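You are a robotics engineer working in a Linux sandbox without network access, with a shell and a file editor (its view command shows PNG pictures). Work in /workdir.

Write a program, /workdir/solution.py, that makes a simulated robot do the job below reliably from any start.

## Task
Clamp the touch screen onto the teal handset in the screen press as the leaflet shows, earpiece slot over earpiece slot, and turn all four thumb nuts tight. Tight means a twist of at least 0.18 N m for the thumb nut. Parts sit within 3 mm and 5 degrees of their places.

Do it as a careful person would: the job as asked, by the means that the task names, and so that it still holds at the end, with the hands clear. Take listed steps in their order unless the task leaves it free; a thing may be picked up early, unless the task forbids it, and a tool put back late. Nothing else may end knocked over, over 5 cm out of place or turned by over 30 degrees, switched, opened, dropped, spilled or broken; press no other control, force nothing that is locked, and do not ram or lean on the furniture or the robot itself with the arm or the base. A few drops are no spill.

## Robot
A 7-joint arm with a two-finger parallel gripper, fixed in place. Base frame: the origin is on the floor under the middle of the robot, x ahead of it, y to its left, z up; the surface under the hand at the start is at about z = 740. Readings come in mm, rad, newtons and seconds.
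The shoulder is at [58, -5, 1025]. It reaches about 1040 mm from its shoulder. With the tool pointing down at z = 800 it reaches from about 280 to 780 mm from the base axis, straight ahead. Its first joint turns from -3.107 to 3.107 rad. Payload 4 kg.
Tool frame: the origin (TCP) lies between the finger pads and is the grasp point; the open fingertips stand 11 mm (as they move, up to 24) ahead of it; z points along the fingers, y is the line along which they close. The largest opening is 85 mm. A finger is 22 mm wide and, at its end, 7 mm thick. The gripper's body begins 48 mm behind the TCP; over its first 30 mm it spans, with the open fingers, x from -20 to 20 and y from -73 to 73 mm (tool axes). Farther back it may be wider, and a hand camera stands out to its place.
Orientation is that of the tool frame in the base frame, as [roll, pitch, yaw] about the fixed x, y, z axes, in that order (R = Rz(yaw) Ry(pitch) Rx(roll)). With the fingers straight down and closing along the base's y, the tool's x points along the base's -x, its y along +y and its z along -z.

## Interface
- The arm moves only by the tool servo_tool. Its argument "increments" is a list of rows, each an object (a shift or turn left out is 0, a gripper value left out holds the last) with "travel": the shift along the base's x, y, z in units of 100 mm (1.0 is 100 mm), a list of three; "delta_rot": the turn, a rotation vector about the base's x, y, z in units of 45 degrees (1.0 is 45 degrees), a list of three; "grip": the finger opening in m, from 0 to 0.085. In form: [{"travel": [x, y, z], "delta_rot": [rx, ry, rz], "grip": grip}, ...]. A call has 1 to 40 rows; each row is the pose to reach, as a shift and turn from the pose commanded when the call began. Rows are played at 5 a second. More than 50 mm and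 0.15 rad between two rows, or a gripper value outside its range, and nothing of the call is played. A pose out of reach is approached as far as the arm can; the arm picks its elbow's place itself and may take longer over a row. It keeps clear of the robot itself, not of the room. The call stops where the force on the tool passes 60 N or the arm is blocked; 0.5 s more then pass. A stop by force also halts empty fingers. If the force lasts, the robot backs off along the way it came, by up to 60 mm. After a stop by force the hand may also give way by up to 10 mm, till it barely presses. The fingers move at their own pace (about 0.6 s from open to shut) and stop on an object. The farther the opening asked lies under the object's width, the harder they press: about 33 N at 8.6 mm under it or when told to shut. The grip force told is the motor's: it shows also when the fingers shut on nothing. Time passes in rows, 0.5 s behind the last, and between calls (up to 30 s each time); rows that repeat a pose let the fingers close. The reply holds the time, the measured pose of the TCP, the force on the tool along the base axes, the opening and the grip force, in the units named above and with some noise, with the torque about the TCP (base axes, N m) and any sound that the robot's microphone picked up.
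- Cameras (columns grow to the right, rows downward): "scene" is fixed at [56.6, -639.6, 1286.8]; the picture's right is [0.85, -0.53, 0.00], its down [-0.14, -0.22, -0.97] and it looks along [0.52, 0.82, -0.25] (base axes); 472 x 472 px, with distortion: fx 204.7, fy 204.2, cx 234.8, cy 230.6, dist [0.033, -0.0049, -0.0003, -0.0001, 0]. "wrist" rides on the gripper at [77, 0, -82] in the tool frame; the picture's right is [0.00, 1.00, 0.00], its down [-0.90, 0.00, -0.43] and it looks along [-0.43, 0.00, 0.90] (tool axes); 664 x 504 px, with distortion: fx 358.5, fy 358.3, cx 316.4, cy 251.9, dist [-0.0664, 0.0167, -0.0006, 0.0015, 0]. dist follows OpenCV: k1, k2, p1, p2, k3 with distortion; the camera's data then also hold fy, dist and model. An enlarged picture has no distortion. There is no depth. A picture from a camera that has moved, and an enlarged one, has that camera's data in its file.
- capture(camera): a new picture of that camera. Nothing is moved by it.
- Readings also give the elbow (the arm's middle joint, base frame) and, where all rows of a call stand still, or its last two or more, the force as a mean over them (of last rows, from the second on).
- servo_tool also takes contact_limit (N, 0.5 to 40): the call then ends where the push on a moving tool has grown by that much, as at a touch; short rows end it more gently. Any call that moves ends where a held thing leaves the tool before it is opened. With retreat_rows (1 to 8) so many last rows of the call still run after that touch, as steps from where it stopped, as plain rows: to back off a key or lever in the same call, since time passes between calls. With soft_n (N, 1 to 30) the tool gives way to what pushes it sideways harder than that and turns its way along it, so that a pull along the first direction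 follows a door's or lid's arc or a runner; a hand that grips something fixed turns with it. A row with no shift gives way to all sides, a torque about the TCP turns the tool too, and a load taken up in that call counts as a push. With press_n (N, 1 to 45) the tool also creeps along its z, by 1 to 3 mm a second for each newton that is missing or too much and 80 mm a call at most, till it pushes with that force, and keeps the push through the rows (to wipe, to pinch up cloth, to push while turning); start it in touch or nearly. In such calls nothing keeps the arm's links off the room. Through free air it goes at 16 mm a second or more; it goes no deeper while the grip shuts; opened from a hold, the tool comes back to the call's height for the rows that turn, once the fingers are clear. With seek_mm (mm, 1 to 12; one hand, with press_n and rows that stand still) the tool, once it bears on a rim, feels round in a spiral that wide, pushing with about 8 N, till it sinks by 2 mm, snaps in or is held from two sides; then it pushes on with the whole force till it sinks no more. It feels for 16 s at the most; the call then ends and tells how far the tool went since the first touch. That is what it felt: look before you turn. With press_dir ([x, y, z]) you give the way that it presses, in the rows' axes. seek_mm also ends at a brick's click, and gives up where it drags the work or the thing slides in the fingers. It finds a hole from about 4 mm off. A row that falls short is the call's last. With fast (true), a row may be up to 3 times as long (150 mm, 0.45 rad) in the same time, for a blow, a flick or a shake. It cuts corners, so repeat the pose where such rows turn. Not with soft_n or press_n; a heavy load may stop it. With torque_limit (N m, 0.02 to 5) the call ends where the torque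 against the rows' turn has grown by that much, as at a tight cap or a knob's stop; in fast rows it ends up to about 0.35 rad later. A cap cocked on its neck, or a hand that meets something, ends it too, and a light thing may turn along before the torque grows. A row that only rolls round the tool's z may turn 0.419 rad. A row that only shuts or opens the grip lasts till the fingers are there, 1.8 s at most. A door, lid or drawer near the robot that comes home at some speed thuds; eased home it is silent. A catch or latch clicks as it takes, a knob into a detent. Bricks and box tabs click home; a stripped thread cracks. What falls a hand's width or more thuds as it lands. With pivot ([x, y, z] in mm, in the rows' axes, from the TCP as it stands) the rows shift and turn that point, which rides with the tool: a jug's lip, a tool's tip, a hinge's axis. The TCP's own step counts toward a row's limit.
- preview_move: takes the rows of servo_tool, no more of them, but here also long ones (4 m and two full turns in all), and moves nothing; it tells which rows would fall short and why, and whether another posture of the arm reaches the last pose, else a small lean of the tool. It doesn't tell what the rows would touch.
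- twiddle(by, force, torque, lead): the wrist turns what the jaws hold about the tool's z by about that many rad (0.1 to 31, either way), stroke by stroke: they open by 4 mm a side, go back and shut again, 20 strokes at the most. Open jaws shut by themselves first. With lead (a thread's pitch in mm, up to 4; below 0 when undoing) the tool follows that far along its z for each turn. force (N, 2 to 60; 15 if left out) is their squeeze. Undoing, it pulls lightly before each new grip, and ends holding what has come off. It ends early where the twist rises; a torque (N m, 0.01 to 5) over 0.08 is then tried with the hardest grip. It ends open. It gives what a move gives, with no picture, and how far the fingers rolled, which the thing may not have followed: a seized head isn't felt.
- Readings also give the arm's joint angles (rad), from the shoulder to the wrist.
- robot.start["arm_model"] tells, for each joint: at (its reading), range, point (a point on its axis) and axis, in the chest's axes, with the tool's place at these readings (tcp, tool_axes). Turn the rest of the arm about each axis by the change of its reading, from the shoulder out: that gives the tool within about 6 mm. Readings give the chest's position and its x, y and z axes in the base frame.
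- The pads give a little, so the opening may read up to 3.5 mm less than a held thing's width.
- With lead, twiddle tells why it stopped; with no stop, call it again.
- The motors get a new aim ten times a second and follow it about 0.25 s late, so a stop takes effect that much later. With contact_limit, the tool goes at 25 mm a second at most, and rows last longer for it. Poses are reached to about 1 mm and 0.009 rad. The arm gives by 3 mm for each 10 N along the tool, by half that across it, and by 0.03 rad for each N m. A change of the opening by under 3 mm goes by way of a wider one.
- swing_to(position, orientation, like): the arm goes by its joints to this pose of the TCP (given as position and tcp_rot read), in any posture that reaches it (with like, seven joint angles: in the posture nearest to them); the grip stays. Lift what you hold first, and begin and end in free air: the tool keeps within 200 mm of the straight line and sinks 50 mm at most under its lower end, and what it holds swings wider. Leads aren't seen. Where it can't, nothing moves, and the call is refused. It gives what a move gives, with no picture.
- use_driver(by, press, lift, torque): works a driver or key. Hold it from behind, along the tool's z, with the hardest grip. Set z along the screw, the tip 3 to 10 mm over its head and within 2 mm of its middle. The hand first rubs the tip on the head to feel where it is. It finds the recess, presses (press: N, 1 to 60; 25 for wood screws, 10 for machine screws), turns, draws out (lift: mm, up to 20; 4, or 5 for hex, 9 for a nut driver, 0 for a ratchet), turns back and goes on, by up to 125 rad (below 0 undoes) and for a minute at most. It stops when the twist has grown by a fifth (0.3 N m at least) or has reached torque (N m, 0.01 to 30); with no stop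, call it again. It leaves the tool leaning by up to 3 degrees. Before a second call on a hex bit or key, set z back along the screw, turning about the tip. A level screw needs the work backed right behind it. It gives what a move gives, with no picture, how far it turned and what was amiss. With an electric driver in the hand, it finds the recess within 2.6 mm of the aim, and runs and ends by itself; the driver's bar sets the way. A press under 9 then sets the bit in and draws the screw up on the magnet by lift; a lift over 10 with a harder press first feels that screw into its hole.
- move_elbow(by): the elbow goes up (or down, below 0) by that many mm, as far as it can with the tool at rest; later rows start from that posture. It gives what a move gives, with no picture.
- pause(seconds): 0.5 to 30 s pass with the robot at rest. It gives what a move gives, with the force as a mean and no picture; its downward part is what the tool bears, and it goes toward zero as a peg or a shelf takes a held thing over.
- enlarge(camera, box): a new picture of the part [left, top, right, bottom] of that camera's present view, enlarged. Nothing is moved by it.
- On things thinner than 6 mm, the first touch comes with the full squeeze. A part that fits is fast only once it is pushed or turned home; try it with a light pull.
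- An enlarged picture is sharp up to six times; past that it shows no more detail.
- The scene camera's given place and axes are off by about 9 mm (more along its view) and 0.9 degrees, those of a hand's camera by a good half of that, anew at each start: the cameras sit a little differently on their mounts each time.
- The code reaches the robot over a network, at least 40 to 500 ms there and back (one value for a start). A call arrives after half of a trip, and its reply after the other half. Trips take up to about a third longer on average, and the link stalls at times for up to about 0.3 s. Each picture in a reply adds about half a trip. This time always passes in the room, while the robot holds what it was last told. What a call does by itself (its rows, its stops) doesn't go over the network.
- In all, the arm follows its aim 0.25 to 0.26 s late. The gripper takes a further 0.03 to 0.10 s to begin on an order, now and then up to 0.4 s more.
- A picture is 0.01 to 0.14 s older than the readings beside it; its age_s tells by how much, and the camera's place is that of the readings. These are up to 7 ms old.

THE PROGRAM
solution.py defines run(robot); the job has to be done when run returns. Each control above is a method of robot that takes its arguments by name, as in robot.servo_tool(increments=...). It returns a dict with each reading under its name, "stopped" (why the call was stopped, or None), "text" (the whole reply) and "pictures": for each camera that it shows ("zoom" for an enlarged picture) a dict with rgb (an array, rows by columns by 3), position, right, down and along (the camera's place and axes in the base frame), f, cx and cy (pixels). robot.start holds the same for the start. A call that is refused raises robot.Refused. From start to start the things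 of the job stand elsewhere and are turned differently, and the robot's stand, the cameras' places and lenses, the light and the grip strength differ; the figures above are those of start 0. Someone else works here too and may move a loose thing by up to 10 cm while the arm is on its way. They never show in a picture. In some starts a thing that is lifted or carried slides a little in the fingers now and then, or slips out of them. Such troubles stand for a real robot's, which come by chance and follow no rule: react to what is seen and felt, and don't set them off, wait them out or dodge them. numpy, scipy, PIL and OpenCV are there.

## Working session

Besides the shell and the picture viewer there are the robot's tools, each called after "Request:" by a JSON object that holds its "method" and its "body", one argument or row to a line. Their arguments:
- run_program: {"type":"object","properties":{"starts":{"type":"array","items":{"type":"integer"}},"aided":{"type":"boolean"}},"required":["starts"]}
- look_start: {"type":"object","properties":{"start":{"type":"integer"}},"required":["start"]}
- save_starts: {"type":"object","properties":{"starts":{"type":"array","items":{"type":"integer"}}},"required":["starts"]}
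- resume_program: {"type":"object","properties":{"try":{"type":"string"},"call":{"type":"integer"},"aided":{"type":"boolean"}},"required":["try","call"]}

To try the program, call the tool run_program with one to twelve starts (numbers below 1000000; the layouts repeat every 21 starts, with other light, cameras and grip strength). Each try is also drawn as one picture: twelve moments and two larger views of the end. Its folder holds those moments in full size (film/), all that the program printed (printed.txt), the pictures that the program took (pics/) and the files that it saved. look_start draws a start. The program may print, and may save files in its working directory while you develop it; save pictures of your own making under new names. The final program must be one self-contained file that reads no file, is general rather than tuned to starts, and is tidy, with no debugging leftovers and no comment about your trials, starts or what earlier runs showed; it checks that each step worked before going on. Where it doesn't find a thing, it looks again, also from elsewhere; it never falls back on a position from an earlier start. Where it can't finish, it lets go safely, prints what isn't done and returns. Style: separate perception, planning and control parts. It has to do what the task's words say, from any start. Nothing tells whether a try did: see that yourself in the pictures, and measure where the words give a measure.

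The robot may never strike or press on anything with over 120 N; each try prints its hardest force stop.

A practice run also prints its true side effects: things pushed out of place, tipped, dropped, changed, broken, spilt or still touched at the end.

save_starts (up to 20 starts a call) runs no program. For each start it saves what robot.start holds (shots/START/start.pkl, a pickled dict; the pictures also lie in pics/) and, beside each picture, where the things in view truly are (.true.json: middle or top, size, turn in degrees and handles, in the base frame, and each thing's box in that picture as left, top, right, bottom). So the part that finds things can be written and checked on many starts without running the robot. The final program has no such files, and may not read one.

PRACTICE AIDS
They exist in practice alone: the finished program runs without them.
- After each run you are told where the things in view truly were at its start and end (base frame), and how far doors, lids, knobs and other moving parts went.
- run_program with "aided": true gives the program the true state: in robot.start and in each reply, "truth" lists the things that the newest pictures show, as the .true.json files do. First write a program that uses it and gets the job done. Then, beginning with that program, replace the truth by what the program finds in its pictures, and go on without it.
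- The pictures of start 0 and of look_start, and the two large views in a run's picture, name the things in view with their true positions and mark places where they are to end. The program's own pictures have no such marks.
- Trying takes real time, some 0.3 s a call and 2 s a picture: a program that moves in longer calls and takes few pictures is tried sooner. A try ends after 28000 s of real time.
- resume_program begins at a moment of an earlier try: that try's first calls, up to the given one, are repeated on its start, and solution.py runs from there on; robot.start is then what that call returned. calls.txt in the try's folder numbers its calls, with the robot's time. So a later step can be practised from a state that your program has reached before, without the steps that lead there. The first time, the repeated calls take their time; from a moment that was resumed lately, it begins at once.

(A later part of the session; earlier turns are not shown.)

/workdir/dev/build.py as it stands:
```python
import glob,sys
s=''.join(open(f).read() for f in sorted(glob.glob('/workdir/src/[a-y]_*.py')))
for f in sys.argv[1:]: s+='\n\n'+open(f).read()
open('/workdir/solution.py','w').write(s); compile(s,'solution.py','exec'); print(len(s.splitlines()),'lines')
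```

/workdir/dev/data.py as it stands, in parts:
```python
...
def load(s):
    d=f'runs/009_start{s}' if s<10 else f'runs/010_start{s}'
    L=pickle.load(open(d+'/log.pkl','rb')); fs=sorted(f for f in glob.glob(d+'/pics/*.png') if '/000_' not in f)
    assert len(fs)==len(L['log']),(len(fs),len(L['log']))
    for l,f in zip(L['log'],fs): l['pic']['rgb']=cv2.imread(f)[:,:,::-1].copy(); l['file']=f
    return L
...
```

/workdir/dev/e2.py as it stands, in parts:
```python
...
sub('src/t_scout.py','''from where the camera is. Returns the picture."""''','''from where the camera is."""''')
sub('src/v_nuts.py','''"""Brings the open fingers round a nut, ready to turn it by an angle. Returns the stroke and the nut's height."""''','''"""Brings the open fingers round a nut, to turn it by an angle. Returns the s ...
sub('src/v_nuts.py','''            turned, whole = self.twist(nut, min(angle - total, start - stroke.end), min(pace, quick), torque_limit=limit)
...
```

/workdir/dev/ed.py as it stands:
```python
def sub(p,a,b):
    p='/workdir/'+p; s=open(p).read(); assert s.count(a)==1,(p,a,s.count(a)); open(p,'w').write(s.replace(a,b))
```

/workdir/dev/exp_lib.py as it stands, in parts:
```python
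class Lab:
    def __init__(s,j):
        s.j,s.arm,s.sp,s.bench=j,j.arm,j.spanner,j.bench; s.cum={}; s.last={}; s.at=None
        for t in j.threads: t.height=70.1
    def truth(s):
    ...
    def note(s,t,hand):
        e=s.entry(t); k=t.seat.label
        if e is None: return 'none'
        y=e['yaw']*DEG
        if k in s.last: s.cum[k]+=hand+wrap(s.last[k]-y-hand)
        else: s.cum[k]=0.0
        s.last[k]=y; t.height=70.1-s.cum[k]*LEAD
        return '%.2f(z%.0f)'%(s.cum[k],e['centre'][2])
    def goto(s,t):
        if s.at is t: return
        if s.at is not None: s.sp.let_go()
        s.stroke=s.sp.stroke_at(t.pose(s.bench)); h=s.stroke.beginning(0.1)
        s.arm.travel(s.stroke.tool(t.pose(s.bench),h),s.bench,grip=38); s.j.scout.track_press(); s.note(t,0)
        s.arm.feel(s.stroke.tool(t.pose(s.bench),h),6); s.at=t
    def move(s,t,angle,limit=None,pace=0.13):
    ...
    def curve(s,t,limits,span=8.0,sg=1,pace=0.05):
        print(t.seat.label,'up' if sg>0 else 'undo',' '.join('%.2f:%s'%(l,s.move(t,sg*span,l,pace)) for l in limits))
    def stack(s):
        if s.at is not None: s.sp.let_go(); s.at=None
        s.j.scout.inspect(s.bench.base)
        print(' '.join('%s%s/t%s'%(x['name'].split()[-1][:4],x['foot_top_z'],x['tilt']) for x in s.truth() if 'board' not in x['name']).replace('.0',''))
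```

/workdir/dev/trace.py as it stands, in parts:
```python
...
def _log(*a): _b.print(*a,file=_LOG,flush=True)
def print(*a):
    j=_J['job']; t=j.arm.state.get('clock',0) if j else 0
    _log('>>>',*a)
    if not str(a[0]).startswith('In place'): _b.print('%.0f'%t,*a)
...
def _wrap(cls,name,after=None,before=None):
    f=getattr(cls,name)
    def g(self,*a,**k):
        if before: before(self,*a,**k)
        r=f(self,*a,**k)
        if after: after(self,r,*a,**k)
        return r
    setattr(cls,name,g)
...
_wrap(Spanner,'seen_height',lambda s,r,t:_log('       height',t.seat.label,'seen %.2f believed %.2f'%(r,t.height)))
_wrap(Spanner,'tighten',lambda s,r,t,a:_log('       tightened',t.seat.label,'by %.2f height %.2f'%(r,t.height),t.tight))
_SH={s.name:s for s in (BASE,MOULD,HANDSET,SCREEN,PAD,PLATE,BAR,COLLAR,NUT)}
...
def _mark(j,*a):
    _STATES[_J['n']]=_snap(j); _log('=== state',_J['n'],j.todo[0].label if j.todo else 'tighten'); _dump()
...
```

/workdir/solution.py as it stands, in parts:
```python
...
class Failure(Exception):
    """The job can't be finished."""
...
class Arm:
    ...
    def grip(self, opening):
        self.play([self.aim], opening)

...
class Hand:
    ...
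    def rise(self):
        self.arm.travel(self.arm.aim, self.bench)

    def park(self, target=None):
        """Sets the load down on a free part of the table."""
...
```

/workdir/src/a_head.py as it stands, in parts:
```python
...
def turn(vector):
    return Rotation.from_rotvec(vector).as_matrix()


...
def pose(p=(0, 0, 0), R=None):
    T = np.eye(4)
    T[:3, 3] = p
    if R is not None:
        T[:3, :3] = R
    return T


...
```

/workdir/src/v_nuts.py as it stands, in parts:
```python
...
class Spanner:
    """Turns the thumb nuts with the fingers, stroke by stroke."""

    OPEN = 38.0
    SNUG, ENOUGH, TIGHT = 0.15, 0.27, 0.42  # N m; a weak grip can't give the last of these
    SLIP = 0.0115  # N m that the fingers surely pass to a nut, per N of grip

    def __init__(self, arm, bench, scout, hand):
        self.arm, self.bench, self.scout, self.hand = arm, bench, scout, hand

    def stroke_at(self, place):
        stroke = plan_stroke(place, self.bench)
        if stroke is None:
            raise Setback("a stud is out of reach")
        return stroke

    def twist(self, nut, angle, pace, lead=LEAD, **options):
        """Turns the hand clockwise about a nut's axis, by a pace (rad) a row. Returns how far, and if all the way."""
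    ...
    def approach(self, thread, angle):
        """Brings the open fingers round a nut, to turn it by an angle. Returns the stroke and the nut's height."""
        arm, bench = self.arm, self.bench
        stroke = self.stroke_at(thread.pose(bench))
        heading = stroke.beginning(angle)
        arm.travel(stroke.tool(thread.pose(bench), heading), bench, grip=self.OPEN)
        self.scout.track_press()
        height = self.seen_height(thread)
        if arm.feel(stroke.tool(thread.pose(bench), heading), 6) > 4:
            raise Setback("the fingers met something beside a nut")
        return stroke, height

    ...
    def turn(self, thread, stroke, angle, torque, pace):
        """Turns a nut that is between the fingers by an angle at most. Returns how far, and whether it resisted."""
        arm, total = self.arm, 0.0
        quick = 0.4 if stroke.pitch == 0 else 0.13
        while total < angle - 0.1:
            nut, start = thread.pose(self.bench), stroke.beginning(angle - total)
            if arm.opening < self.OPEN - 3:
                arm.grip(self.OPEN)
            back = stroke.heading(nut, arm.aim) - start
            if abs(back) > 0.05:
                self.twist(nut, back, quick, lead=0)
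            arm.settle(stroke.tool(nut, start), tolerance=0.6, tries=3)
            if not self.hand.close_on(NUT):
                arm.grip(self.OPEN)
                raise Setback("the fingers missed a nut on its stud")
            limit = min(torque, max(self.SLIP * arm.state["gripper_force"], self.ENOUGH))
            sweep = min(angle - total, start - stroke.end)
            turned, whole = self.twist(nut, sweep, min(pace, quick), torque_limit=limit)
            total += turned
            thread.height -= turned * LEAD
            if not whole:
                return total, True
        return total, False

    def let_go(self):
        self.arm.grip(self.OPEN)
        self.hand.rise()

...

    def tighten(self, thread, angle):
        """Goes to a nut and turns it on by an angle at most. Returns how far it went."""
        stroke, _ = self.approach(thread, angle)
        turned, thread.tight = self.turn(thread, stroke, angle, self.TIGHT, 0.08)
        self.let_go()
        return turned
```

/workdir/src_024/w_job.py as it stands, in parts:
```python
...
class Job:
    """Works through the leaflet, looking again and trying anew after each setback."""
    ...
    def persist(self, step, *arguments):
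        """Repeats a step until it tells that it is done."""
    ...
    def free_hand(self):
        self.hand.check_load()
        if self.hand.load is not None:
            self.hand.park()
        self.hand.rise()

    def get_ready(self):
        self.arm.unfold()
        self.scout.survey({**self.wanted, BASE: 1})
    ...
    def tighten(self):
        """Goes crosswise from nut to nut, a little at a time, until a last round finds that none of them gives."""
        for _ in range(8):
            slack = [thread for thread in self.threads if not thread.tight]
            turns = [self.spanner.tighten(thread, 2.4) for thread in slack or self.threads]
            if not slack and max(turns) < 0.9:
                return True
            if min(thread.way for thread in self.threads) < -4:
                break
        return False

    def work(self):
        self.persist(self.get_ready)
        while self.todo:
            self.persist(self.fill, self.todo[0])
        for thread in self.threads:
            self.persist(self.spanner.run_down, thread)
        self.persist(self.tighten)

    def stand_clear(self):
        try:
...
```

```bash
cd /workdir; for r in 026 027 028 029 030; do echo == $r; cut -c1-260 runs/${r}_start59/printed.txt | head -60; done
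```

```text
== 026
1698 nut 1 0.007:0.22 0.014:0.35 after 2 s 0.35 | nut turned -1.1 deg
1719 nut 2 0.003:0.31 after 2 s 0.22 | nut turned -0.2 deg
1736 nut 3 0.014:0.24 after 2 s 0.05 | nut turned -1.0 deg
1768 nut 4 0.008:0.15 0.024:0.09 0.031:0.13 0.043:0.11 0.057:0.14 0.075:0.01 0.080:0.11 0.094:0.11 0.108:0.10 0.122:0.11 0.132:0.07 0.146:0.04 0.157:0.08 0.170:0.10 after 2 s 0.05 | nut turned -2.5 deg
1771 Not done: tightening the nuts.
== 027
1746 nut 4 end of job 169.0; undo@0.10 hand -0.13 STOP nut 169.0; undo@0.14 hand -0.01 STOP nut 169.0; undo@0.18 hand -0.01 STOP nut 170.0; undo@0.24 hand -0.03 STOP nut 172.0; undone hand -1.19 nut -130.0; @0.10 hand 0.07 STOP nut -134.0; @0.14 hand 0.24 STOP
1809 nut 3 end of job 167.0; undo@0.10 hand 0.00 STOP nut 168.0; undo@0.14 hand 0.00 STOP nut 170.0; undo@0.18 hand -0.01 STOP nut 172.0; undo@0.24 hand -0.01 STOP nut 173.0; undone hand -1.19 nut -118.0; @0.10 hand 0.04 STOP nut -121.0; @0.14 hand 0.16 STOP n
1874 nut 2 end of job -154.0; undo@0.10 hand -0.15  nut -146.0; undo@0.14 hand -0.15  nut -138.0; undo@0.18 hand -0.15  nut -129.0; undo@0.24 hand -0.15  nut -120.0; undone hand -1.20 nut -52.0; @0.10 hand 0.99 STOP nut -101.0; @0.14 hand 0.78 STOP nut -145.0;
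1944 nut 1 end of job -50.0; undo@0.10 hand -0.03 STOP nut -50.0; undo@0.14 hand -0.01 STOP nut -49.0; undo@0.18 hand -0.14  nut -41.0; undo@0.24 hand -0.15  nut -33.0; undone hand -1.20 nut 36.0; @0.10 hand 1.13 STOP nut -28.0; @0.14 hand 0.11 STOP nut -35.0;
1946 Not done: tightening the nuts.
== 028
1685 base[740, 818]/t0 moul[756, 784]/t0 hand[763, 770]/t0 scre[770, 773]/t0 pad[773, 779]/t0 plat[779, 789]/t0 bar[789, 801]/t0 bar[789, 801]/t0 coll[801, 810]/t0 coll[801, 810]/t0 coll[801, 810]/t0 coll[801, 810]/t0 nut[810, 823]/t0 nut[810, 823]/t0 nut[810,
1691 {'name': 'thumb nut', 'centre': [313.0, 470.0, 816.0], 'size': [28.0, 28.0, 13.0], 'yaw': -50.0, 'tilt': 0, 'foot_top_z': [810.0, 823.0]}
1722 nut 1 loosened -7.70(z818)
1756 nut 2 loosened -7.73(z818)
1793 nut 3 loosened -7.82(z818)
1830 nut 4 loosened -7.61(z818)
1830 clock: 1830.3
position: [398.7, 413.0, 836.6]
tcp_rot: [3.136, 0.002, 0.742]
ft_force: [-3.2, -4.1, 1.6]
torque: [-0.24, -0.17, -0.02]
width: 26.2
gripper_force: 25.9
joint angles: [0.785, 0.752, -0.171, 1.471, 0.152, 0.934, -0.26]
elbow: [265.0, 201.8, 1331.3]
joints allow a turn about the tool's z of: [3.665, -4.014]
chest position: [-0.1, -0.1, 1024.9]
chest axes: [[1.0, 0.0, 0.0001], [0.0, 1.0, 0.0001], [-0.0001, -0.0001, 1.0]]
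1836 base[740, 818]/t0 moul[756, 784]/t0 hand[764, 771]/t0 scre[771, 774]/t0 pad[774, 780]/t0 plat[780, 790]/t0 bar[790, 802]/t0 bar[790, 802]/t0 coll[802, 811]/t0 coll[802, 811]/t0 coll[802, 811]/t0 coll[802, 811]/t0 nut[811, 824]/t0 nut[811, 824]/t0 nut[811,
1899 nut 2 up 0.08:-2.43(z817)S 0.12:-2.41(z817)S 0.16:-2.39(z817)S 0.20:-2.36(z817)S 0.24:-2.36(z817)S 0.30:-2.36(z817)S 0.30:-2.36(z817)S
1899 clock: 1898.7
position: [357.9, 348.7, 835.5]
tcp_rot: [3.14, -0.004, 2.374]
ft_force: [0.3, 0.0, -0.5]
torque: [0.04, -0.02, 0.11]
width: 26.4
gripper_force: 25.9
joint angles: [0.194, 0.997, -1.22, 1.74, 1.019, 1.182, 0.654]
elbow: [407.8, 57.6, 1256.1]
joints allow a turn about the tool's z of: [5.585, -2.618]
chest position: [0.0, 0.0, 1024.9]
chest axes: [[1.0, 0.0, 0.0], [0.0, 1.0, 0.0], [0.0, 0.0, 1.0]]
stopped in row 2: the torque grew by the amount asked; the commanded pose is now the measured one
1909 base[740, 818]/t0 moul[756, 784]/t0 hand[764, 771]/t0 scre[771, 774]/t0 pad[774, 780]/t0 plat[780, 790]/t0 bar[789, 802]/t0 bar[790, 802]/t0 coll[802, 811]/t0 coll[801, 810]/t0 coll[802, 811]/t0 coll[802, 811]/t0 nut[811, 824]/t0 nut[811, 824]/t0 nut[811,
1940 nut 2 undo 0.08:-2.58(z817) 0.12:-2.79(z817) 0.16:-3.00(z817) 0.20:-3.21(z817)
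1956 loosened -7.85(z818)
2044 nut 4 up 0.08:-1.40(z817)S 0.12:-0.86(z817)S 0.16:-0.10(z817)S 0.20:0.65(z816)S 0.24:0.75(z816)S 0.30:0.77(z816)S 0.30:0.77(z816)S
2044 clock: 2044.2
position: [399.4, 412.8, 834.9]
tcp_rot: [3.138, 0.002, 0.183]
ft_force: [0.0, -0.1, 0.6]
torque: [-0.06, 0.01, 0.09]
width: 25.9
gripper_force: 25.9
joint angles: [0.449, 0.911, -0.822, 1.454, 0.712, 1.093, -1.229]
elbow: [360.3, 140.6, 1284.0]
joints allow a turn about the tool's z of: [3.142, -4.538]
chest position: [0.0, 0.0, 1024.9]
chest axes: [[1.0, 0.0, 0.0], [0.0, 1.0, 0.0], [0.0, 0.0, 1.0]]
stopped in row 2: the torque grew by the amount asked; the commanded pose is now the measured one
2053 base[740, 818]/t0 moul[756, 784]/t0 hand[763, 771]/t1 scre[770, 774]/t1 pad[773, 780]/t1 plat[779, 790]/t1 bar[790, 802]/t0 bar[789, 802]/t1 coll[802, 811]/t1 coll[802, 811]/t0 coll[801, 810]/t1 coll[802, 811]/t0 nut[811, 824]/t0 nut[811, 824]/t0 nut[810,
2083 nut 4 undo 0.08:0.77(z816)S 0.12:0.77(z816)S 0.16:0.75(z816)S 0.20:0.56(z816)
2113 loosened -7.64(z818)
2121 base[740, 818]/t0 moul[756, 784]/t0 hand[764, 771]/t0 scre[771, 774]/t0 pad[774, 780]/t0 plat[780, 790]/t0 bar[790, 802]/t0 bar[790, 802]/t0 coll[802, 811]/t0 coll[802, 811]/t0 coll[802, 811]/t0 coll[802, 811]/t0 nut[811, 824]/t0 nut[811, 824]/t0 nut[811,
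2124 Not done: tightening the nuts.
== 029
1876 nut 2 up 0.09:-2.43(z817)S 0.15:-2.41(z817)S 0.22:-2.37(z817)S 0.30:-2.36(z817)S 0.30:-2.36(z817)S
1885    yaw -19.0 [-50.0, 125.0, 132.0, 15.0] undo ['-2.50(z817)', '-2.64(z817)']
1948 nut 2 up 0.09:-2.39(z817)S 0.15:-2.36(z817)S 0.22:-2.36(z817)S 0.30:-2.36(z817)S 0.30:-2.36(z817)S
1959    yaw -19.0 [-50.0, 125.0, 132.0, 15.0] undo ['-2.46(z817)', '-2.60(z817)']
1989 nut 3 at -4.99(z817)
2044 nut 2 up 0.09:-2.50(z817)S 0.15:-2.37(z817)S 0.22:-2.41(z817)S 0.30:-2.36(z817)S 0.30:-2.34(z817)S
2054    yaw -20.0 [-50.0, 124.0, 132.0, 15.0] undo ['-2.36(z817)S', '-2.50(z817)']
2081 nut 3 at -4.21(z817)
2130 nut 2 up 0.09:-2.84(z817)S 0.15:-2.41(z817)S 0.22:-2.39(z817)S 0.30:-2.37(z817)S 0.30:-2.34(z817)S
2140    yaw -20.0 [-50.0, 124.0, 132.0, 15.0] undo ['-2.36(z817)S', '-2.50(z817)']
2168 nut 3 at -3.54(z817)
2219 nut 2 up 0.09:-2.97(z817)S 0.15:-2.43(z817)S 0.22:-2.37(z817)S 0.30:-2.36(z817)S 0.30:-2.36(z817)S
2227    yaw -19.0 [-50.0, 124.0, 132.0, 15.0] undo ['-2.37(z817)S', '-2.51(z817)']
2257 nut 3 at -2.91(z817)
2311 nut 2 up 0.09:-2.65(z817)S 0.15:-2.41(z817)S 0.22:-2.37(z817)S 0.30:-2.36(z817)S 0.30:-2.36(z817)S
2324    yaw -19.0 [-50.0, 124.0, 132.0, 15.0] undo ['-2.36(z817)S', '-2.50(z817)']
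2352 nut 3 at -2.22(z817)
2402 nut 2 up 0.09:-3.72(z817)S 0.15:-2.43(z817)S 0.22:-2.36(z817)S 0.30:-2.36(z817)S 0.30:-2.36(z817)S
2412    yaw -19.0 [-50.0, 124.0, 132.0, 15.0] undo ['-2.36(z817)S', '-2.50(z817)']
2433 The hand could not be taken clear: the arm was stopped on its way (stopped in row 4: the held thing left the tool; the commanded pose is now the measured one).
2433 Not done: tightening the nuts.
== 030
1724 nut 2 pace 0.03 0.35:-0.02(z817)S 0.40:-0.00(z817)S 0.45:0.00(z817)S 0.50:0.00(z817) 0.56:0.00(z817)
1761 nut 2 pace 0.08 0.35:-0.00(z817)S 0.40:-0.00(z817)S 0.45:0.02(z817) 0.50:0.02(z817)
1786 nut 2 pace 0.2 0.35:0.02(z817)S 0.40:0.02(z817)S 0.45:0.02(z817) 0.50:0.02(z817)
1809 nut 2 pace 0.4 0.35:0.00(z817)S 0.40:0.00(z817)S 0.45:0.02(z817) 0.50:0.02(z817)
1866 nut 1 pace 0.03 0.35:-0.00(z816)S 0.40:0.02(z816)S 0.45:0.02(z816)S 0.50:0.02(z816)S 0.56:0.02(z816) 0.63:0.02(z816)
1892 nut 1 pace 0.08 0.35:0.02(z816)S 0.40:0.02(z816)S 0.45:0.02(z816)S 0.50:0.02(z816) 0.56:0.02(z816)
1921 nut 1 pace 0.2 0.35:-0.00(z816)S 0.40:0.02(z816)S 0.45:0.02(z816) 0.50:0.02(z816)
1949 nut 1 pace 0.4 0.35:0.02(z816)S 0.40:0.02(z816)S 0.45:0.02(z816) 0.50:0.02(z816)
2026 nut 3 up 0.30:0.02(z816)S 0.35:0.28(z816)S 0.40:0.35(z816)S 0.45:0.73(z816) 0.50:0.72(z816) 0.56:0.72(z816) 0.63:0.72(z816)
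2101 nut 4 up 0.30:0.19(z816)S 0.35:0.19(z816)S 0.40:0.19(z816) 0.45:0.19(z816)S 0.50:0.19(z816) 0.56:0.19(z816) 0.63:0.19(z816)
2109 Not done: tightening the nuts.
```

```bash
cd /workdir; python3 - <<'E'
import pickle
s=pickle.load(open('runs/025_start59/states.pkl','rb'))
print(sorted(s)[-8:])
S={**s[847],'call':847}
open('dev/resume.py','w').write('RESUME='+repr(S).replace('np.float64','float')+'\n')
print(S['threads'])
E
sed -i 's/        for t in j.threads: t.height=70.1/        s.h0={t.seat.label:t.height for t in j.threads}/; s/t.height=70.1-s.cum\[k\]\*LEAD/t.height=s.h0[k]-s.cum[k]*LEAD/' dev/exp_lib.py
cat > dev/exp_tight.py <<'E'
def _work(j):
    L=Lab(j); T=j.threads
    for order in ((0,1,2,3),(0,3,1,2)):
        print('order',order)
        for k in order: L.curve(T[k],(0.08,0.13,0.18,0.24,0.30,0.35),span=14,pace=0.08)
        L.stack()
        for k in order: L.curve(T[k],(0.13,0.24,0.35),span=6,pace=0.08)
        for k in order[::-1]:
            t=T[k]; L.goto(t); print(t.seat.label,'undo',' '.join('%.2f:%s'%(l,L.move(t,-0.25,l,0.05)) for l in (0.1,0.16,0.24)), 'loosened',L.move(t,-L.cum[t.seat.label]))
    L.sp.let_go()
Job.work=_work
E
python3 dev/build.py dev/trace.py dev/resume.py dev/exp_lib.py dev/exp_tight.py; grep -n "h0" dev/exp_lib.py
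```

```text
[595, 629, 647, 672, 717, 764, 810, 847]
[np.float64(71.09895355597719), np.float64(71.09960927145247), np.float64(71.09923748098169), np.float64(71.10003321561753)]
2150 lines
4:        s.h0={t.seat.label:t.height for t in j.threads}
17:        s.last[k]=y; t.height=s.h0[k]-s.cum[k]*LEAD
```

Request:
{"method": "resume_program", "body": {
  "try": "025_start59",
  "call": 847,
  "aided": true
}}

```text
start 59: the program ran to its end; ended at 2450 s after 784 calls; force stops 0; side effects: none; picture: runs/032_start59/film.png
truly, at the start (base frame, mm): press base middle [336.0, 409.0, 779.0], turned 57.0 degrees; alignment mould middle [563.0, 377.0, 758.0], turned 50.0 degrees; glued teal handset middle [147.0, 540.0, 756.0], turned -42.0 degrees; touch screen middle [91.0, 479.0, 754.0], turned -42.0 degrees; silicone pad middle [259.0, 663.0, 756.0], turned -42.0 degrees; pressure plate middle [203.0, 602.0, 758.0], turned -42.0 degrees; clamp bar middle [708.0, 271.0, 750.0], turned -113.0 degrees; clamp bar middle [433.0, 258.0, 749.0], turned -69.0 degrees; nylon collar middle [614.0, 72.0, 749.0], turned -118.0 degrees; nylon collar middle [611.0, 222.0, 749.0], turned 79.0 degrees; nylon collar middle [657.0, 26.0, 744.0], turned 68.0 degrees; nylon collar middle [652.0, 241.0, 749.0], turned -29.0 degrees; thumb nut middle [325.0, 202.0, 746.0], turned 60.0 degrees; thumb nut middle [451.0, 122.0, 751.0], turned 136.0 degrees; thumb nut middle [364.0, 144.0, 749.0], turned -92.0 degrees; thumb nut middle [696.0, 78.0, 746.0], turned 34.0 degrees
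truly, at the end (base frame, mm): press base middle [335.0, 409.0, 779.0], turned 56.0 degrees; alignment mould middle [335.0, 409.0, 770.0], turned 56.0 degrees; glued teal handset middle [335.0, 409.0, 767.0], turned 56.0 degrees; touch screen middle [335.0, 409.0, 772.0], turned 56.0 degrees; silicone pad middle [335.0, 409.0, 777.0], turned -124.0 degrees; pressure plate middle [336.0, 409.0, 785.0], turned -124.0 degrees; clamp bar middle [314.0, 378.0, 796.0], turned -124.0 degrees; clamp bar middle [357.0, 441.0, 796.0], turned -124.0 degrees; nylon collar middle [314.0, 470.0, 806.0], turned -50.0 degrees; nylon collar middle [357.0, 349.0, 806.0], turned 124.0 degrees; nylon collar middle [399.0, 412.0, 806.0], turned 132.0 degrees; nylon collar middle [271.0, 407.0, 806.0], turned 14.0 degrees; thumb nut middle [271.0, 407.0, 817.0], turned -173.0 degrees; thumb nut middle [313.0, 470.0, 817.0], turned -68.0 degrees; thumb nut middle [400.0, 412.0, 817.0], turned 147.0 degrees; thumb nut middle [358.0, 349.0, 817.0], turned 160.0 degrees
S 0.13:5.65(z817)S 0.18:5.93(z817)S 0.24:6.53(z816)S 0.30:7.03(z816)S 0.35:7.03(z816)S
1654 nut 4 up 0.08:3.60(z817)S 0.13:3.65(z817)S 0.18:3.65(z817)S 0.24:3.65(z817)S 0.30:3.65(z817)S 0.35:3.65(z817)S
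1662 base[740, 818]/t0 moul[756, 784]/t0 hand[763, 770]/t0 scre[770, 773]/t0 pad[773, 779]/t0 plat[779, 789]/t0 bar[789, 801]/t0 bar[789, 801]/t0 coll[801, 810]/t0 coll[801, 810]/t0 coll[801, 810]/t0 coll[801, 810]/t0 nut[810, 823]/t0 nut[810, 823]/t0 nut[810, 823]/t0 nut[810, 823]/t0
1681 nut 1 up 0.13:6.16(z816)S 0.24:6.21(z816)S 0.35:6.27(z816)S
1698 nut 2 up 0.13:4.78(z817)S 0.24:4.80(z817)S 0.35:4.80(z817)S
1721 nut 3 up 0.13:7.02(z816)S 0.24:7.03(z816)S 0.35:7.03(z816)S
1743 nut 4 up 0.13:3.65(z817)S 0.24:3.65(z817)S 0.35:3.65(z817)S
1779 nut 4 undo 0.10:3.40(z817) 0.16:3.14(z817) 0.24:2.90(z817) loosened 0.17(z817)
1837 nut 3 undo 0.10:7.03(z816)S 0.16:7.05(z816)S 0.24:7.03(z816) loosened 0.40(z817)
1882 nut 2 undo 0.10:4.76(z817)S 0.16:4.54(z817) 0.24:4.29(z817) loosened 0.14(z817)
1941 nut 1 undo 0.10:6.23(z816)S 0.16:6.18(z816)S 0.24:5.93(z816) loosened 0.10(z817)
1941 order (0, 3, 1, 2)
1998 nut 1 up 0.08:4.15(z817)S 0.13:4.38(z817)S 0.18:5.46(z817)S 0.24:6.11(z816)S 0.30:6.13(z816)S 0.35:6.13(z816)S
2052 nut 4 up 0.08:0.93(z817)S 0.13:2.16(z817)S 0.18:3.63(z817)S 0.24:3.65(z817)S 0.30:3.65(z817)S 0.35:3.65(z817)S
2129 nut 2 up 0.08:3.02(z817)S 0.13:3.79(z817)S 0.18:4.59(z817)S 0.24:6.14(z816)S 0.30:6.39(z816)S 0.35:6.44(z816)S
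2177 nut 3 up 0.08:1.47(z817)S 0.13:3.87(z817)S 0.18:3.89(z817)S 0.24:3.89(z817)S 0.30:3.89(z817)S 0.35:3.89(z817)S
2184 base[740, 818]/t0 moul[756, 784]/t0 hand[763, 770]/t0 scre[770, 773]/t0 pad[773, 779]/t0 plat[779, 789]/t0 bar[789, 801]/t0 bar[789, 801]/t0 coll[801, 810]/t0 coll[801, 810]/t0 coll[801, 810]/t0 coll[801, 810]/t0 nut[810, 823]/t0 nut[810, 823]/t0 nut[810, 823]/t0 nut[810, 823]/t0
2206 nut 1 up 0.13:6.13(z816)S 0.24:6.13(z816)S 0.35:6.13(z816)S
2224 nut 4 up 0.13:3.65(z817)S 0.24:3.63(z817)S 0.35:3.63(z817)S
2242 nut 2 up 0.13:6.42(z816)S 0.24:6.42(z816)S 0.35:6.44(z816)S
2263 nut 3 up 0.13:3.82(z817)S 0.24:3.87(z817)S 0.35:3.89(z817)S
2298 nut 3 undo 0.10:3.65(z817) 0.16:3.40(z817) 0.24:3.14(z817) loosened 0.17(z817)
2350 nut 2 undo 0.10:6.39(z816)S 0.16:6.37(z816)S 0.24:6.13(z816) loosened 0.17(z817)
2396 nut 4 undo 0.10:3.63(z817)S 0.16:3.39(z817) 0.24:3.12(z817) loosened 0.17(z817)
2442 nut 1 undo 0.10:6.09(z816)S 0.16:5.85(z816) 0.24:5.60(z816) loosened 0.02(z817)
2450 Not done: tightening the nuts.
```

```bash
cd /workdir; head -5 runs/032_start59/printed.txt | cut -c1-200
```

```text
1404 order (0, 1, 2, 3)
1470 nut 1 up 0.08:3.98(z817)S 0.13:4.43(z817)S 0.18:5.55(z817)S 0.24:6.27(z816)S 0.30:6.27(z816)S 0.35:6.27(z816)S
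1528 nut 2 up 0.08:2.20(z817)S 0.13:3.32(z817)S 0.18:4.64(z817)S 0.24:4.78(z817)S 0.30:4.78(z817)S 0.35:4.80(z817)S
1600 nut 3 up 0.08:5.64(z817)S 0.13:5.65(z817)S 0.18:5.93(z817)S 0.24:6.53(z816)S 0.30:7.03(z816)S 0.35:7.03(z816)S
1654 nut 4 up 0.08:3.60(z817)S 0.13:3.65(z817)S 0.18:3.65(z817)S 0.24:3.65(z817)S 0.30:3.65(z817)S 0.35:3.65(z817)S
```

```bash
cd /workdir/dev; cat ed.py; cat > e10.py <<'E'
from ed import sub
sub('v_nuts.py','''    SNUG, ENOUGH, TIGHT = 0.15, 0.27, 0.42  # N m; a weak grip can't give the last of these
    SLIP = 0.0115  # N m that the fingers surely pass to a nut, per N of grip
''','''    TOUCH, SNUG, TIGHT, HARDEST = 0.08, 0.15, 0.28, 0.45  # N m; a weak grip slips short of the last of these
''')
sub('v_nuts.py','''            limit = min(torque, max(self.SLIP * arm.state["gripper_force"], self.ENOUGH))
''','')
sub('v_nuts.py','torque_limit=limit)','torque_limit=torque)')
sub('v_nuts.py','''    def tighten(self, thread, angle):
        """Goes to a nut and turns it on by an angle at most. Returns how far it went."""
        stroke, _ = self.approach(thread, angle)
        turned, thread.tight = self.turn(thread, stroke, angle, self.TIGHT, 0.08)
        self.let_go()
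        return turned
''','''    def bed_down(self, thread):
        """Turns a nut on until it just bears on its collar. Tells whether it does."""
        stroke, _ = self.approach(thread, 2 * np.pi)
        _, bears = self.turn(thread, stroke, 2 * np.pi, self.TOUCH, 0.1)
        self.let_go()
        return bears

    def tighten(self, thread):
        """Turns a nut until it resists, and then gives it a last hard twist. Returns how far it went before that."""
        stroke, _ = self.approach(thread, 0.5 if thread.tight else 2 * np.pi)
        turned, thread.tight = self.turn(thread, stroke, 1.0 if thread.tight else 2 * np.pi, self.TIGHT, 0.08)
        if thread.tight:
            self.turn(replace(thread), stroke, 1.2, self.HARDEST, 0.05)
        self.let_go()
        return turned
''')
E
cd ..; sed -n 1,30p src/a_head.py; grep -n "class Stroke" -A48 src/n_plan.py
```

```text
def sub(p,a,b):
    p='/workdir/'+p; s=open(p).read(); assert s.count(a)==1,(p,a,s.count(a)); open(p,'w').write(s.replace(a,b))
"""Assemble the screen press: mould, handset, screen, pad, plate, two bars, four collars, four nuts.

The file has five parts: geometry, perception, planning, control and the job itself.
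Lengths are in mm, angles in rad. A pose is a 4 x 4 matrix, in the base frame unless said otherwise.
"""
import functools
import itertools
from collections import Counter
from dataclasses import dataclass, field

import cv2
import numpy as np
from scipy import fft, ndimage
from scipy.optimize import least_squares
from scipy.spatial import ConvexHull, KDTree
from scipy.spatial.transform import Rotation

# ======================================================================================
# Geometry
# ======================================================================================

UP = np.array([0.0, 0.0, 1.0])
DEG = np.pi / 180


def unit(v):
    v = np.asarray(v, float)
    return v / (np.linalg.norm(v, axis=-1, keepdims=True) + 1e-12)


200:class Stroke:
201-    """How the hand turns a nut: its lean, and the headings (in the seat's frame) that it turns from and to."""
202-    pitch: float
203-    start: float
204-    end: float
205-
206-    def tool(self, nut, heading):
207-        return nut @ hand_pose(NUT, np.zeros(3), 0, heading, self.pitch)
208-
209-    def beginning(self, angle):
210-        """The heading from which to turn by an angle, or as far as one stroke goes."""
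211-        return min((self.start + self.end + angle) / 2, self.start)
212-
213-    def heading(self, nut, tool):
214-        middle = (self.start + self.end) / 2
215-        return middle + wrap(yaw_of(inverse(nut) @ tool) - middle)
216-
217-
218-def plan_stroke(seat, bench):
219-    """The longest clockwise stroke at a seat with the least lean; None if the seat is out of reach."""
220-    headings = bearing(seat[:3, 3])[0] - yaw_of(seat) + np.linspace(2.05, -2.05, 83)
221-    for pitch in -np.radians([0, 6, 11, 16, 21, 27]):
222-        tools = [Stroke(pitch, 0, 0).tool(seat, heading) for heading in headings]
223-        free = [np.isfinite(strain(T, REACH - 10)) and bench.intrusion(apply(T, hand_corners(40))) < -6 for T in tools]
224-        run = max((list(group) for good, group in itertools.groupby(range(len(free)), free.__getitem__) if good),
225-                  key=len, default=[0])
226-        if headings[run[0]] - headings[run[-1]] > 1.9:
227-            return Stroke(pitch, headings[run[0]], headings[run[-1]])
228-    return None
```

```bash
cd /workdir; grep -h " height nut" runs/02[45]_*/trace.txt | awk '{d=$5-$7; print d, $7}' | python3 -c "
import sys,numpy as np
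a=np.loadtxt(sys.stdin); print(len(a))
for m,n in ((a[:,1]>73,'top'),(a[:,1]<=73,'low')):
    d=a[m,0]; print(n,len(d),d.mean().round(2),d.std().round(2),np.percentile(d,[0,1,50,99,100]).round(2))
"; grep -h "height nut\|tightened" runs/025_start65/trace.txt | head -50
```

```text
342
top 56 1.01 0.66 [-0.51 -0.43  0.9   2.87  2.96]
low 286 1.05 1.03 [-1.86 -1.5   1.01  3.56  6.16]
       height nut 1 seen 76.97 believed 75.65
       height nut 1 seen 70.88 believed 71.10
       height nut 2 seen 76.71 believed 75.61
       height nut 2 seen 70.77 believed 71.10
       height nut 3 seen 76.25 believed 75.61
       height nut 3 seen 70.65 believed 71.10
       height nut 4 seen 77.45 believed 75.65
       height nut 4 seen 71.24 believed 71.10
       height nut 1 seen 72.97 believed 71.10
       tightened nut 1 by 2.40 height 70.72 False
       height nut 2 seen 72.96 believed 71.10
       tightened nut 2 by 2.40 height 70.72 False
       height nut 3 seen 72.51 believed 71.10
       tightened nut 3 by 2.40 height 70.72 False
       height nut 4 seen 73.31 believed 71.10
       tightened nut 4 by 2.39 height 70.72 False
       height nut 1 seen 72.87 believed 70.72
       tightened nut 1 by 2.39 height 70.34 False
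       height nut 2 seen 72.37 believed 70.72
       tightened nut 2 by 2.39 height 70.34 False
       height nut 3 seen 72.11 believed 70.72
       tightened nut 3 by 2.41 height 70.33 False
       height nut 4 seen 73.11 believed 70.72
       tightened nut 4 by 2.40 height 70.34 False
       height nut 1 seen 72.33 believed 70.34
       tightened nut 1 by 1.18 height 70.15 True
       height nut 2 seen 72.26 believed 70.34
       tightened nut 2 by 0.72 height 70.22 True
       height nut 3 seen 71.72 believed 70.33
       tightened nut 3 by 1.51 height 70.09 True
       height nut 4 seen 72.63 believed 70.34
       tightened nut 4 by 1.19 height 70.15 True
       height nut 1 seen 71.93 believed 70.15
       tightened nut 1 by 0.39 height 70.09 True
       height nut 2 seen 72.07 believed 70.22
       tightened nut 2 by 0.03 height 70.22 True
       height nut 3 seen 71.40 believed 70.09
       tightened nut 3 by 0.03 height 70.09 True
       height nut 4 seen 72.69 believed 70.15
       tightened nut 4 by 0.42 height 70.08 True
```

```bash
cd /workdir/dev; sed -i "s/sub('v_nuts.py'/sub('src\/v_nuts.py'/" e10.py; cat >> e10.py <<'E'
sub('src/a_head.py','import dataclass, field','import dataclass, field, replace')
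sub('src/v_nuts.py','''        arm, bench = self.arm, self.bench
        stroke = self.stroke_at(thread.pose(bench))
''','''        arm, bench = self.arm, self.bench
        if thread.way < -4:
            raise Failure(f"{thread.seat.label} turns and turns without getting tight")
        stroke = self.stroke_at(thread.pose(bench))
''')
sub('src/w_job.py','''        """Goes crosswise from nut to nut, a little at a time, until a last round finds that none of them gives."""
        for _ in range(8):
            slack = [thread for thread in self.threads if not thread.tight]
            turns = [self.spanner.tighten(thread, 2.4) for thread in slack or self.threads]
            if not slack and max(turns) < 0.9:
                return True
            if min(thread.way for thread in self.threads) < -4:
                break
        return False
''','''        """Goes crosswise from nut to nut, until a round finds them all tight, as they were left."""
        for _ in range(3):
            if all([self.spanner.tighten(thread) for thread in self.threads]):
                return True
        return False
''')
sub('src/w_job.py','''            self.persist(self.spanner.run_down, thread)
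''','''            self.persist(self.spanner.run_down, thread)
        for thread in self.threads:
            self.persist(self.spanner.bed_down, thread)
''')
sub('src/w_job.py','''            self.hand.park()
        self.hand.rise()
''','''            self.hand.park()
        elif self.arm.state["gripper_force"] > 5:
            self.arm.grip(self.arm.opening + 12)
        self.hand.rise()
''')
sub('src/v_nuts.py','''        """Turns a nut until it resists, and then gives it a last hard twist. Returns how far it went before that."""
        stroke, _ = self.approach(thread, 0.5 if thread.tight else 2 * np.pi)
        turned, thread.tight = self.turn(thread, stroke, 1.0 if thread.tight else 2 * np.pi, self.TIGHT, 0.08)
        if thread.tight:
            self.turn(replace(thread), stroke, 1.2, self.HARDEST, 0.05)
        self.let_go()
        return turned
''','''        """Turns a nut until it resists, and gives it a last hard twist. Tells whether it was tight before already."""
        was_tight, angle = thread.tight, 0.9 if thread.tight else 2 * np.pi
        stroke, _ = self.approach(thread, angle)
        _, thread.tight = self.turn(thread, stroke, angle, self.TIGHT, 0.08)
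        if thread.tight:
            self.turn(replace(thread), stroke, 1.2, self.HARDEST, 0.05)
        self.let_go()
        return was_tight and thread.tight
''')
sub('dev/trace.py','''lambda s,r,t,a:_log('       tightened',t.seat.label,'by %.2f height %.2f'%(r,t.height),t.tight))''','''lambda s,r,t:_log('       tightened',t.seat.label,r,'height %.2f'%t.height,t.tight))
_wrap(Spanner,'bed_down',lambda s,r,t:_log('       bedded',t.seat.label,r,'height %.2f'%t.height),before=lambda *a:_mark(_J['job']))''')
E
python3 e10.py; cd ..; cat > dev/exp_probe.py <<'E'
_work0=Job.work
def _work(j):
    _work0(j); print('job done',[round(float(t.height),2) for t in j.threads])
    L=Lab(j)
    for t in j.threads:
        L.goto(t); u=L.move(t,-0.7,None,0.1)
        print(t.seat.label,u,' '.join('%.2f:%s'%(l,L.move(t,1.3,l,0.06)[:-0 or None].replace('(z81','(')) for l in (0.14,0.21,0.28,0.36,0.45)))
    L.sp.let_go()
Job.work=_work
E
python3 dev/build.py dev/trace.py dev/exp_lib.py dev/exp_probe.py; grep -n "gripper_force" solution.py | head; grep -h "gf" runs/025_start59/trace.txt | awk '{for(i=1;i<=NF;i++) if($i=="gf") print $(i+1)}' | sort -n | uniq -c | sort -k2 -n | head -20
```

```text
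2156 lines
1586:        return self.arm.opening > shape.grip_width - 4.5 and self.arm.state["gripper_force"] > 5
1907:        elif self.arm.state["gripper_force"] > 5:
2015:_SKIP=('position','tcp_rot','ft_force','mean force','torque','width','gripper_force','joint angles','elbow','clock','stopped','text','truth','pictures','chest position','chest axes')
2034:    _log('%4d %6.1f %-28s %s r%d'%(_J['n'],s['clock'],_who(),name if name!='servo_tool' else '',len(k.get('increments',()))),p[:3,3],'y%.0f'%(yaw_of(p)/DEG),'F',a.force,'Mz',s['torque'][2],'w',s['width'],'gf',s['gripper_force'],("STOP "+s["stopped"][11:60] if s["stopped"] else ""),{x:str(v)[:150] for x,v in s.items() if x not in _SKIP and 'allow' not in x and 'stopped' not in x} or '')
    225 0.0
    230 0.1
     30 0.2
      1 0.3
      1 24.7
      2 24.9
      4 25.0
      4 25.1
      4 25.2
      3 25.3
     12 25.4
     16 25.5
     23 25.6
     32 25.7
     44 25.8
     34 25.9
     25 26.0
     24 26.1
     10 26.2
      8 26.3
```

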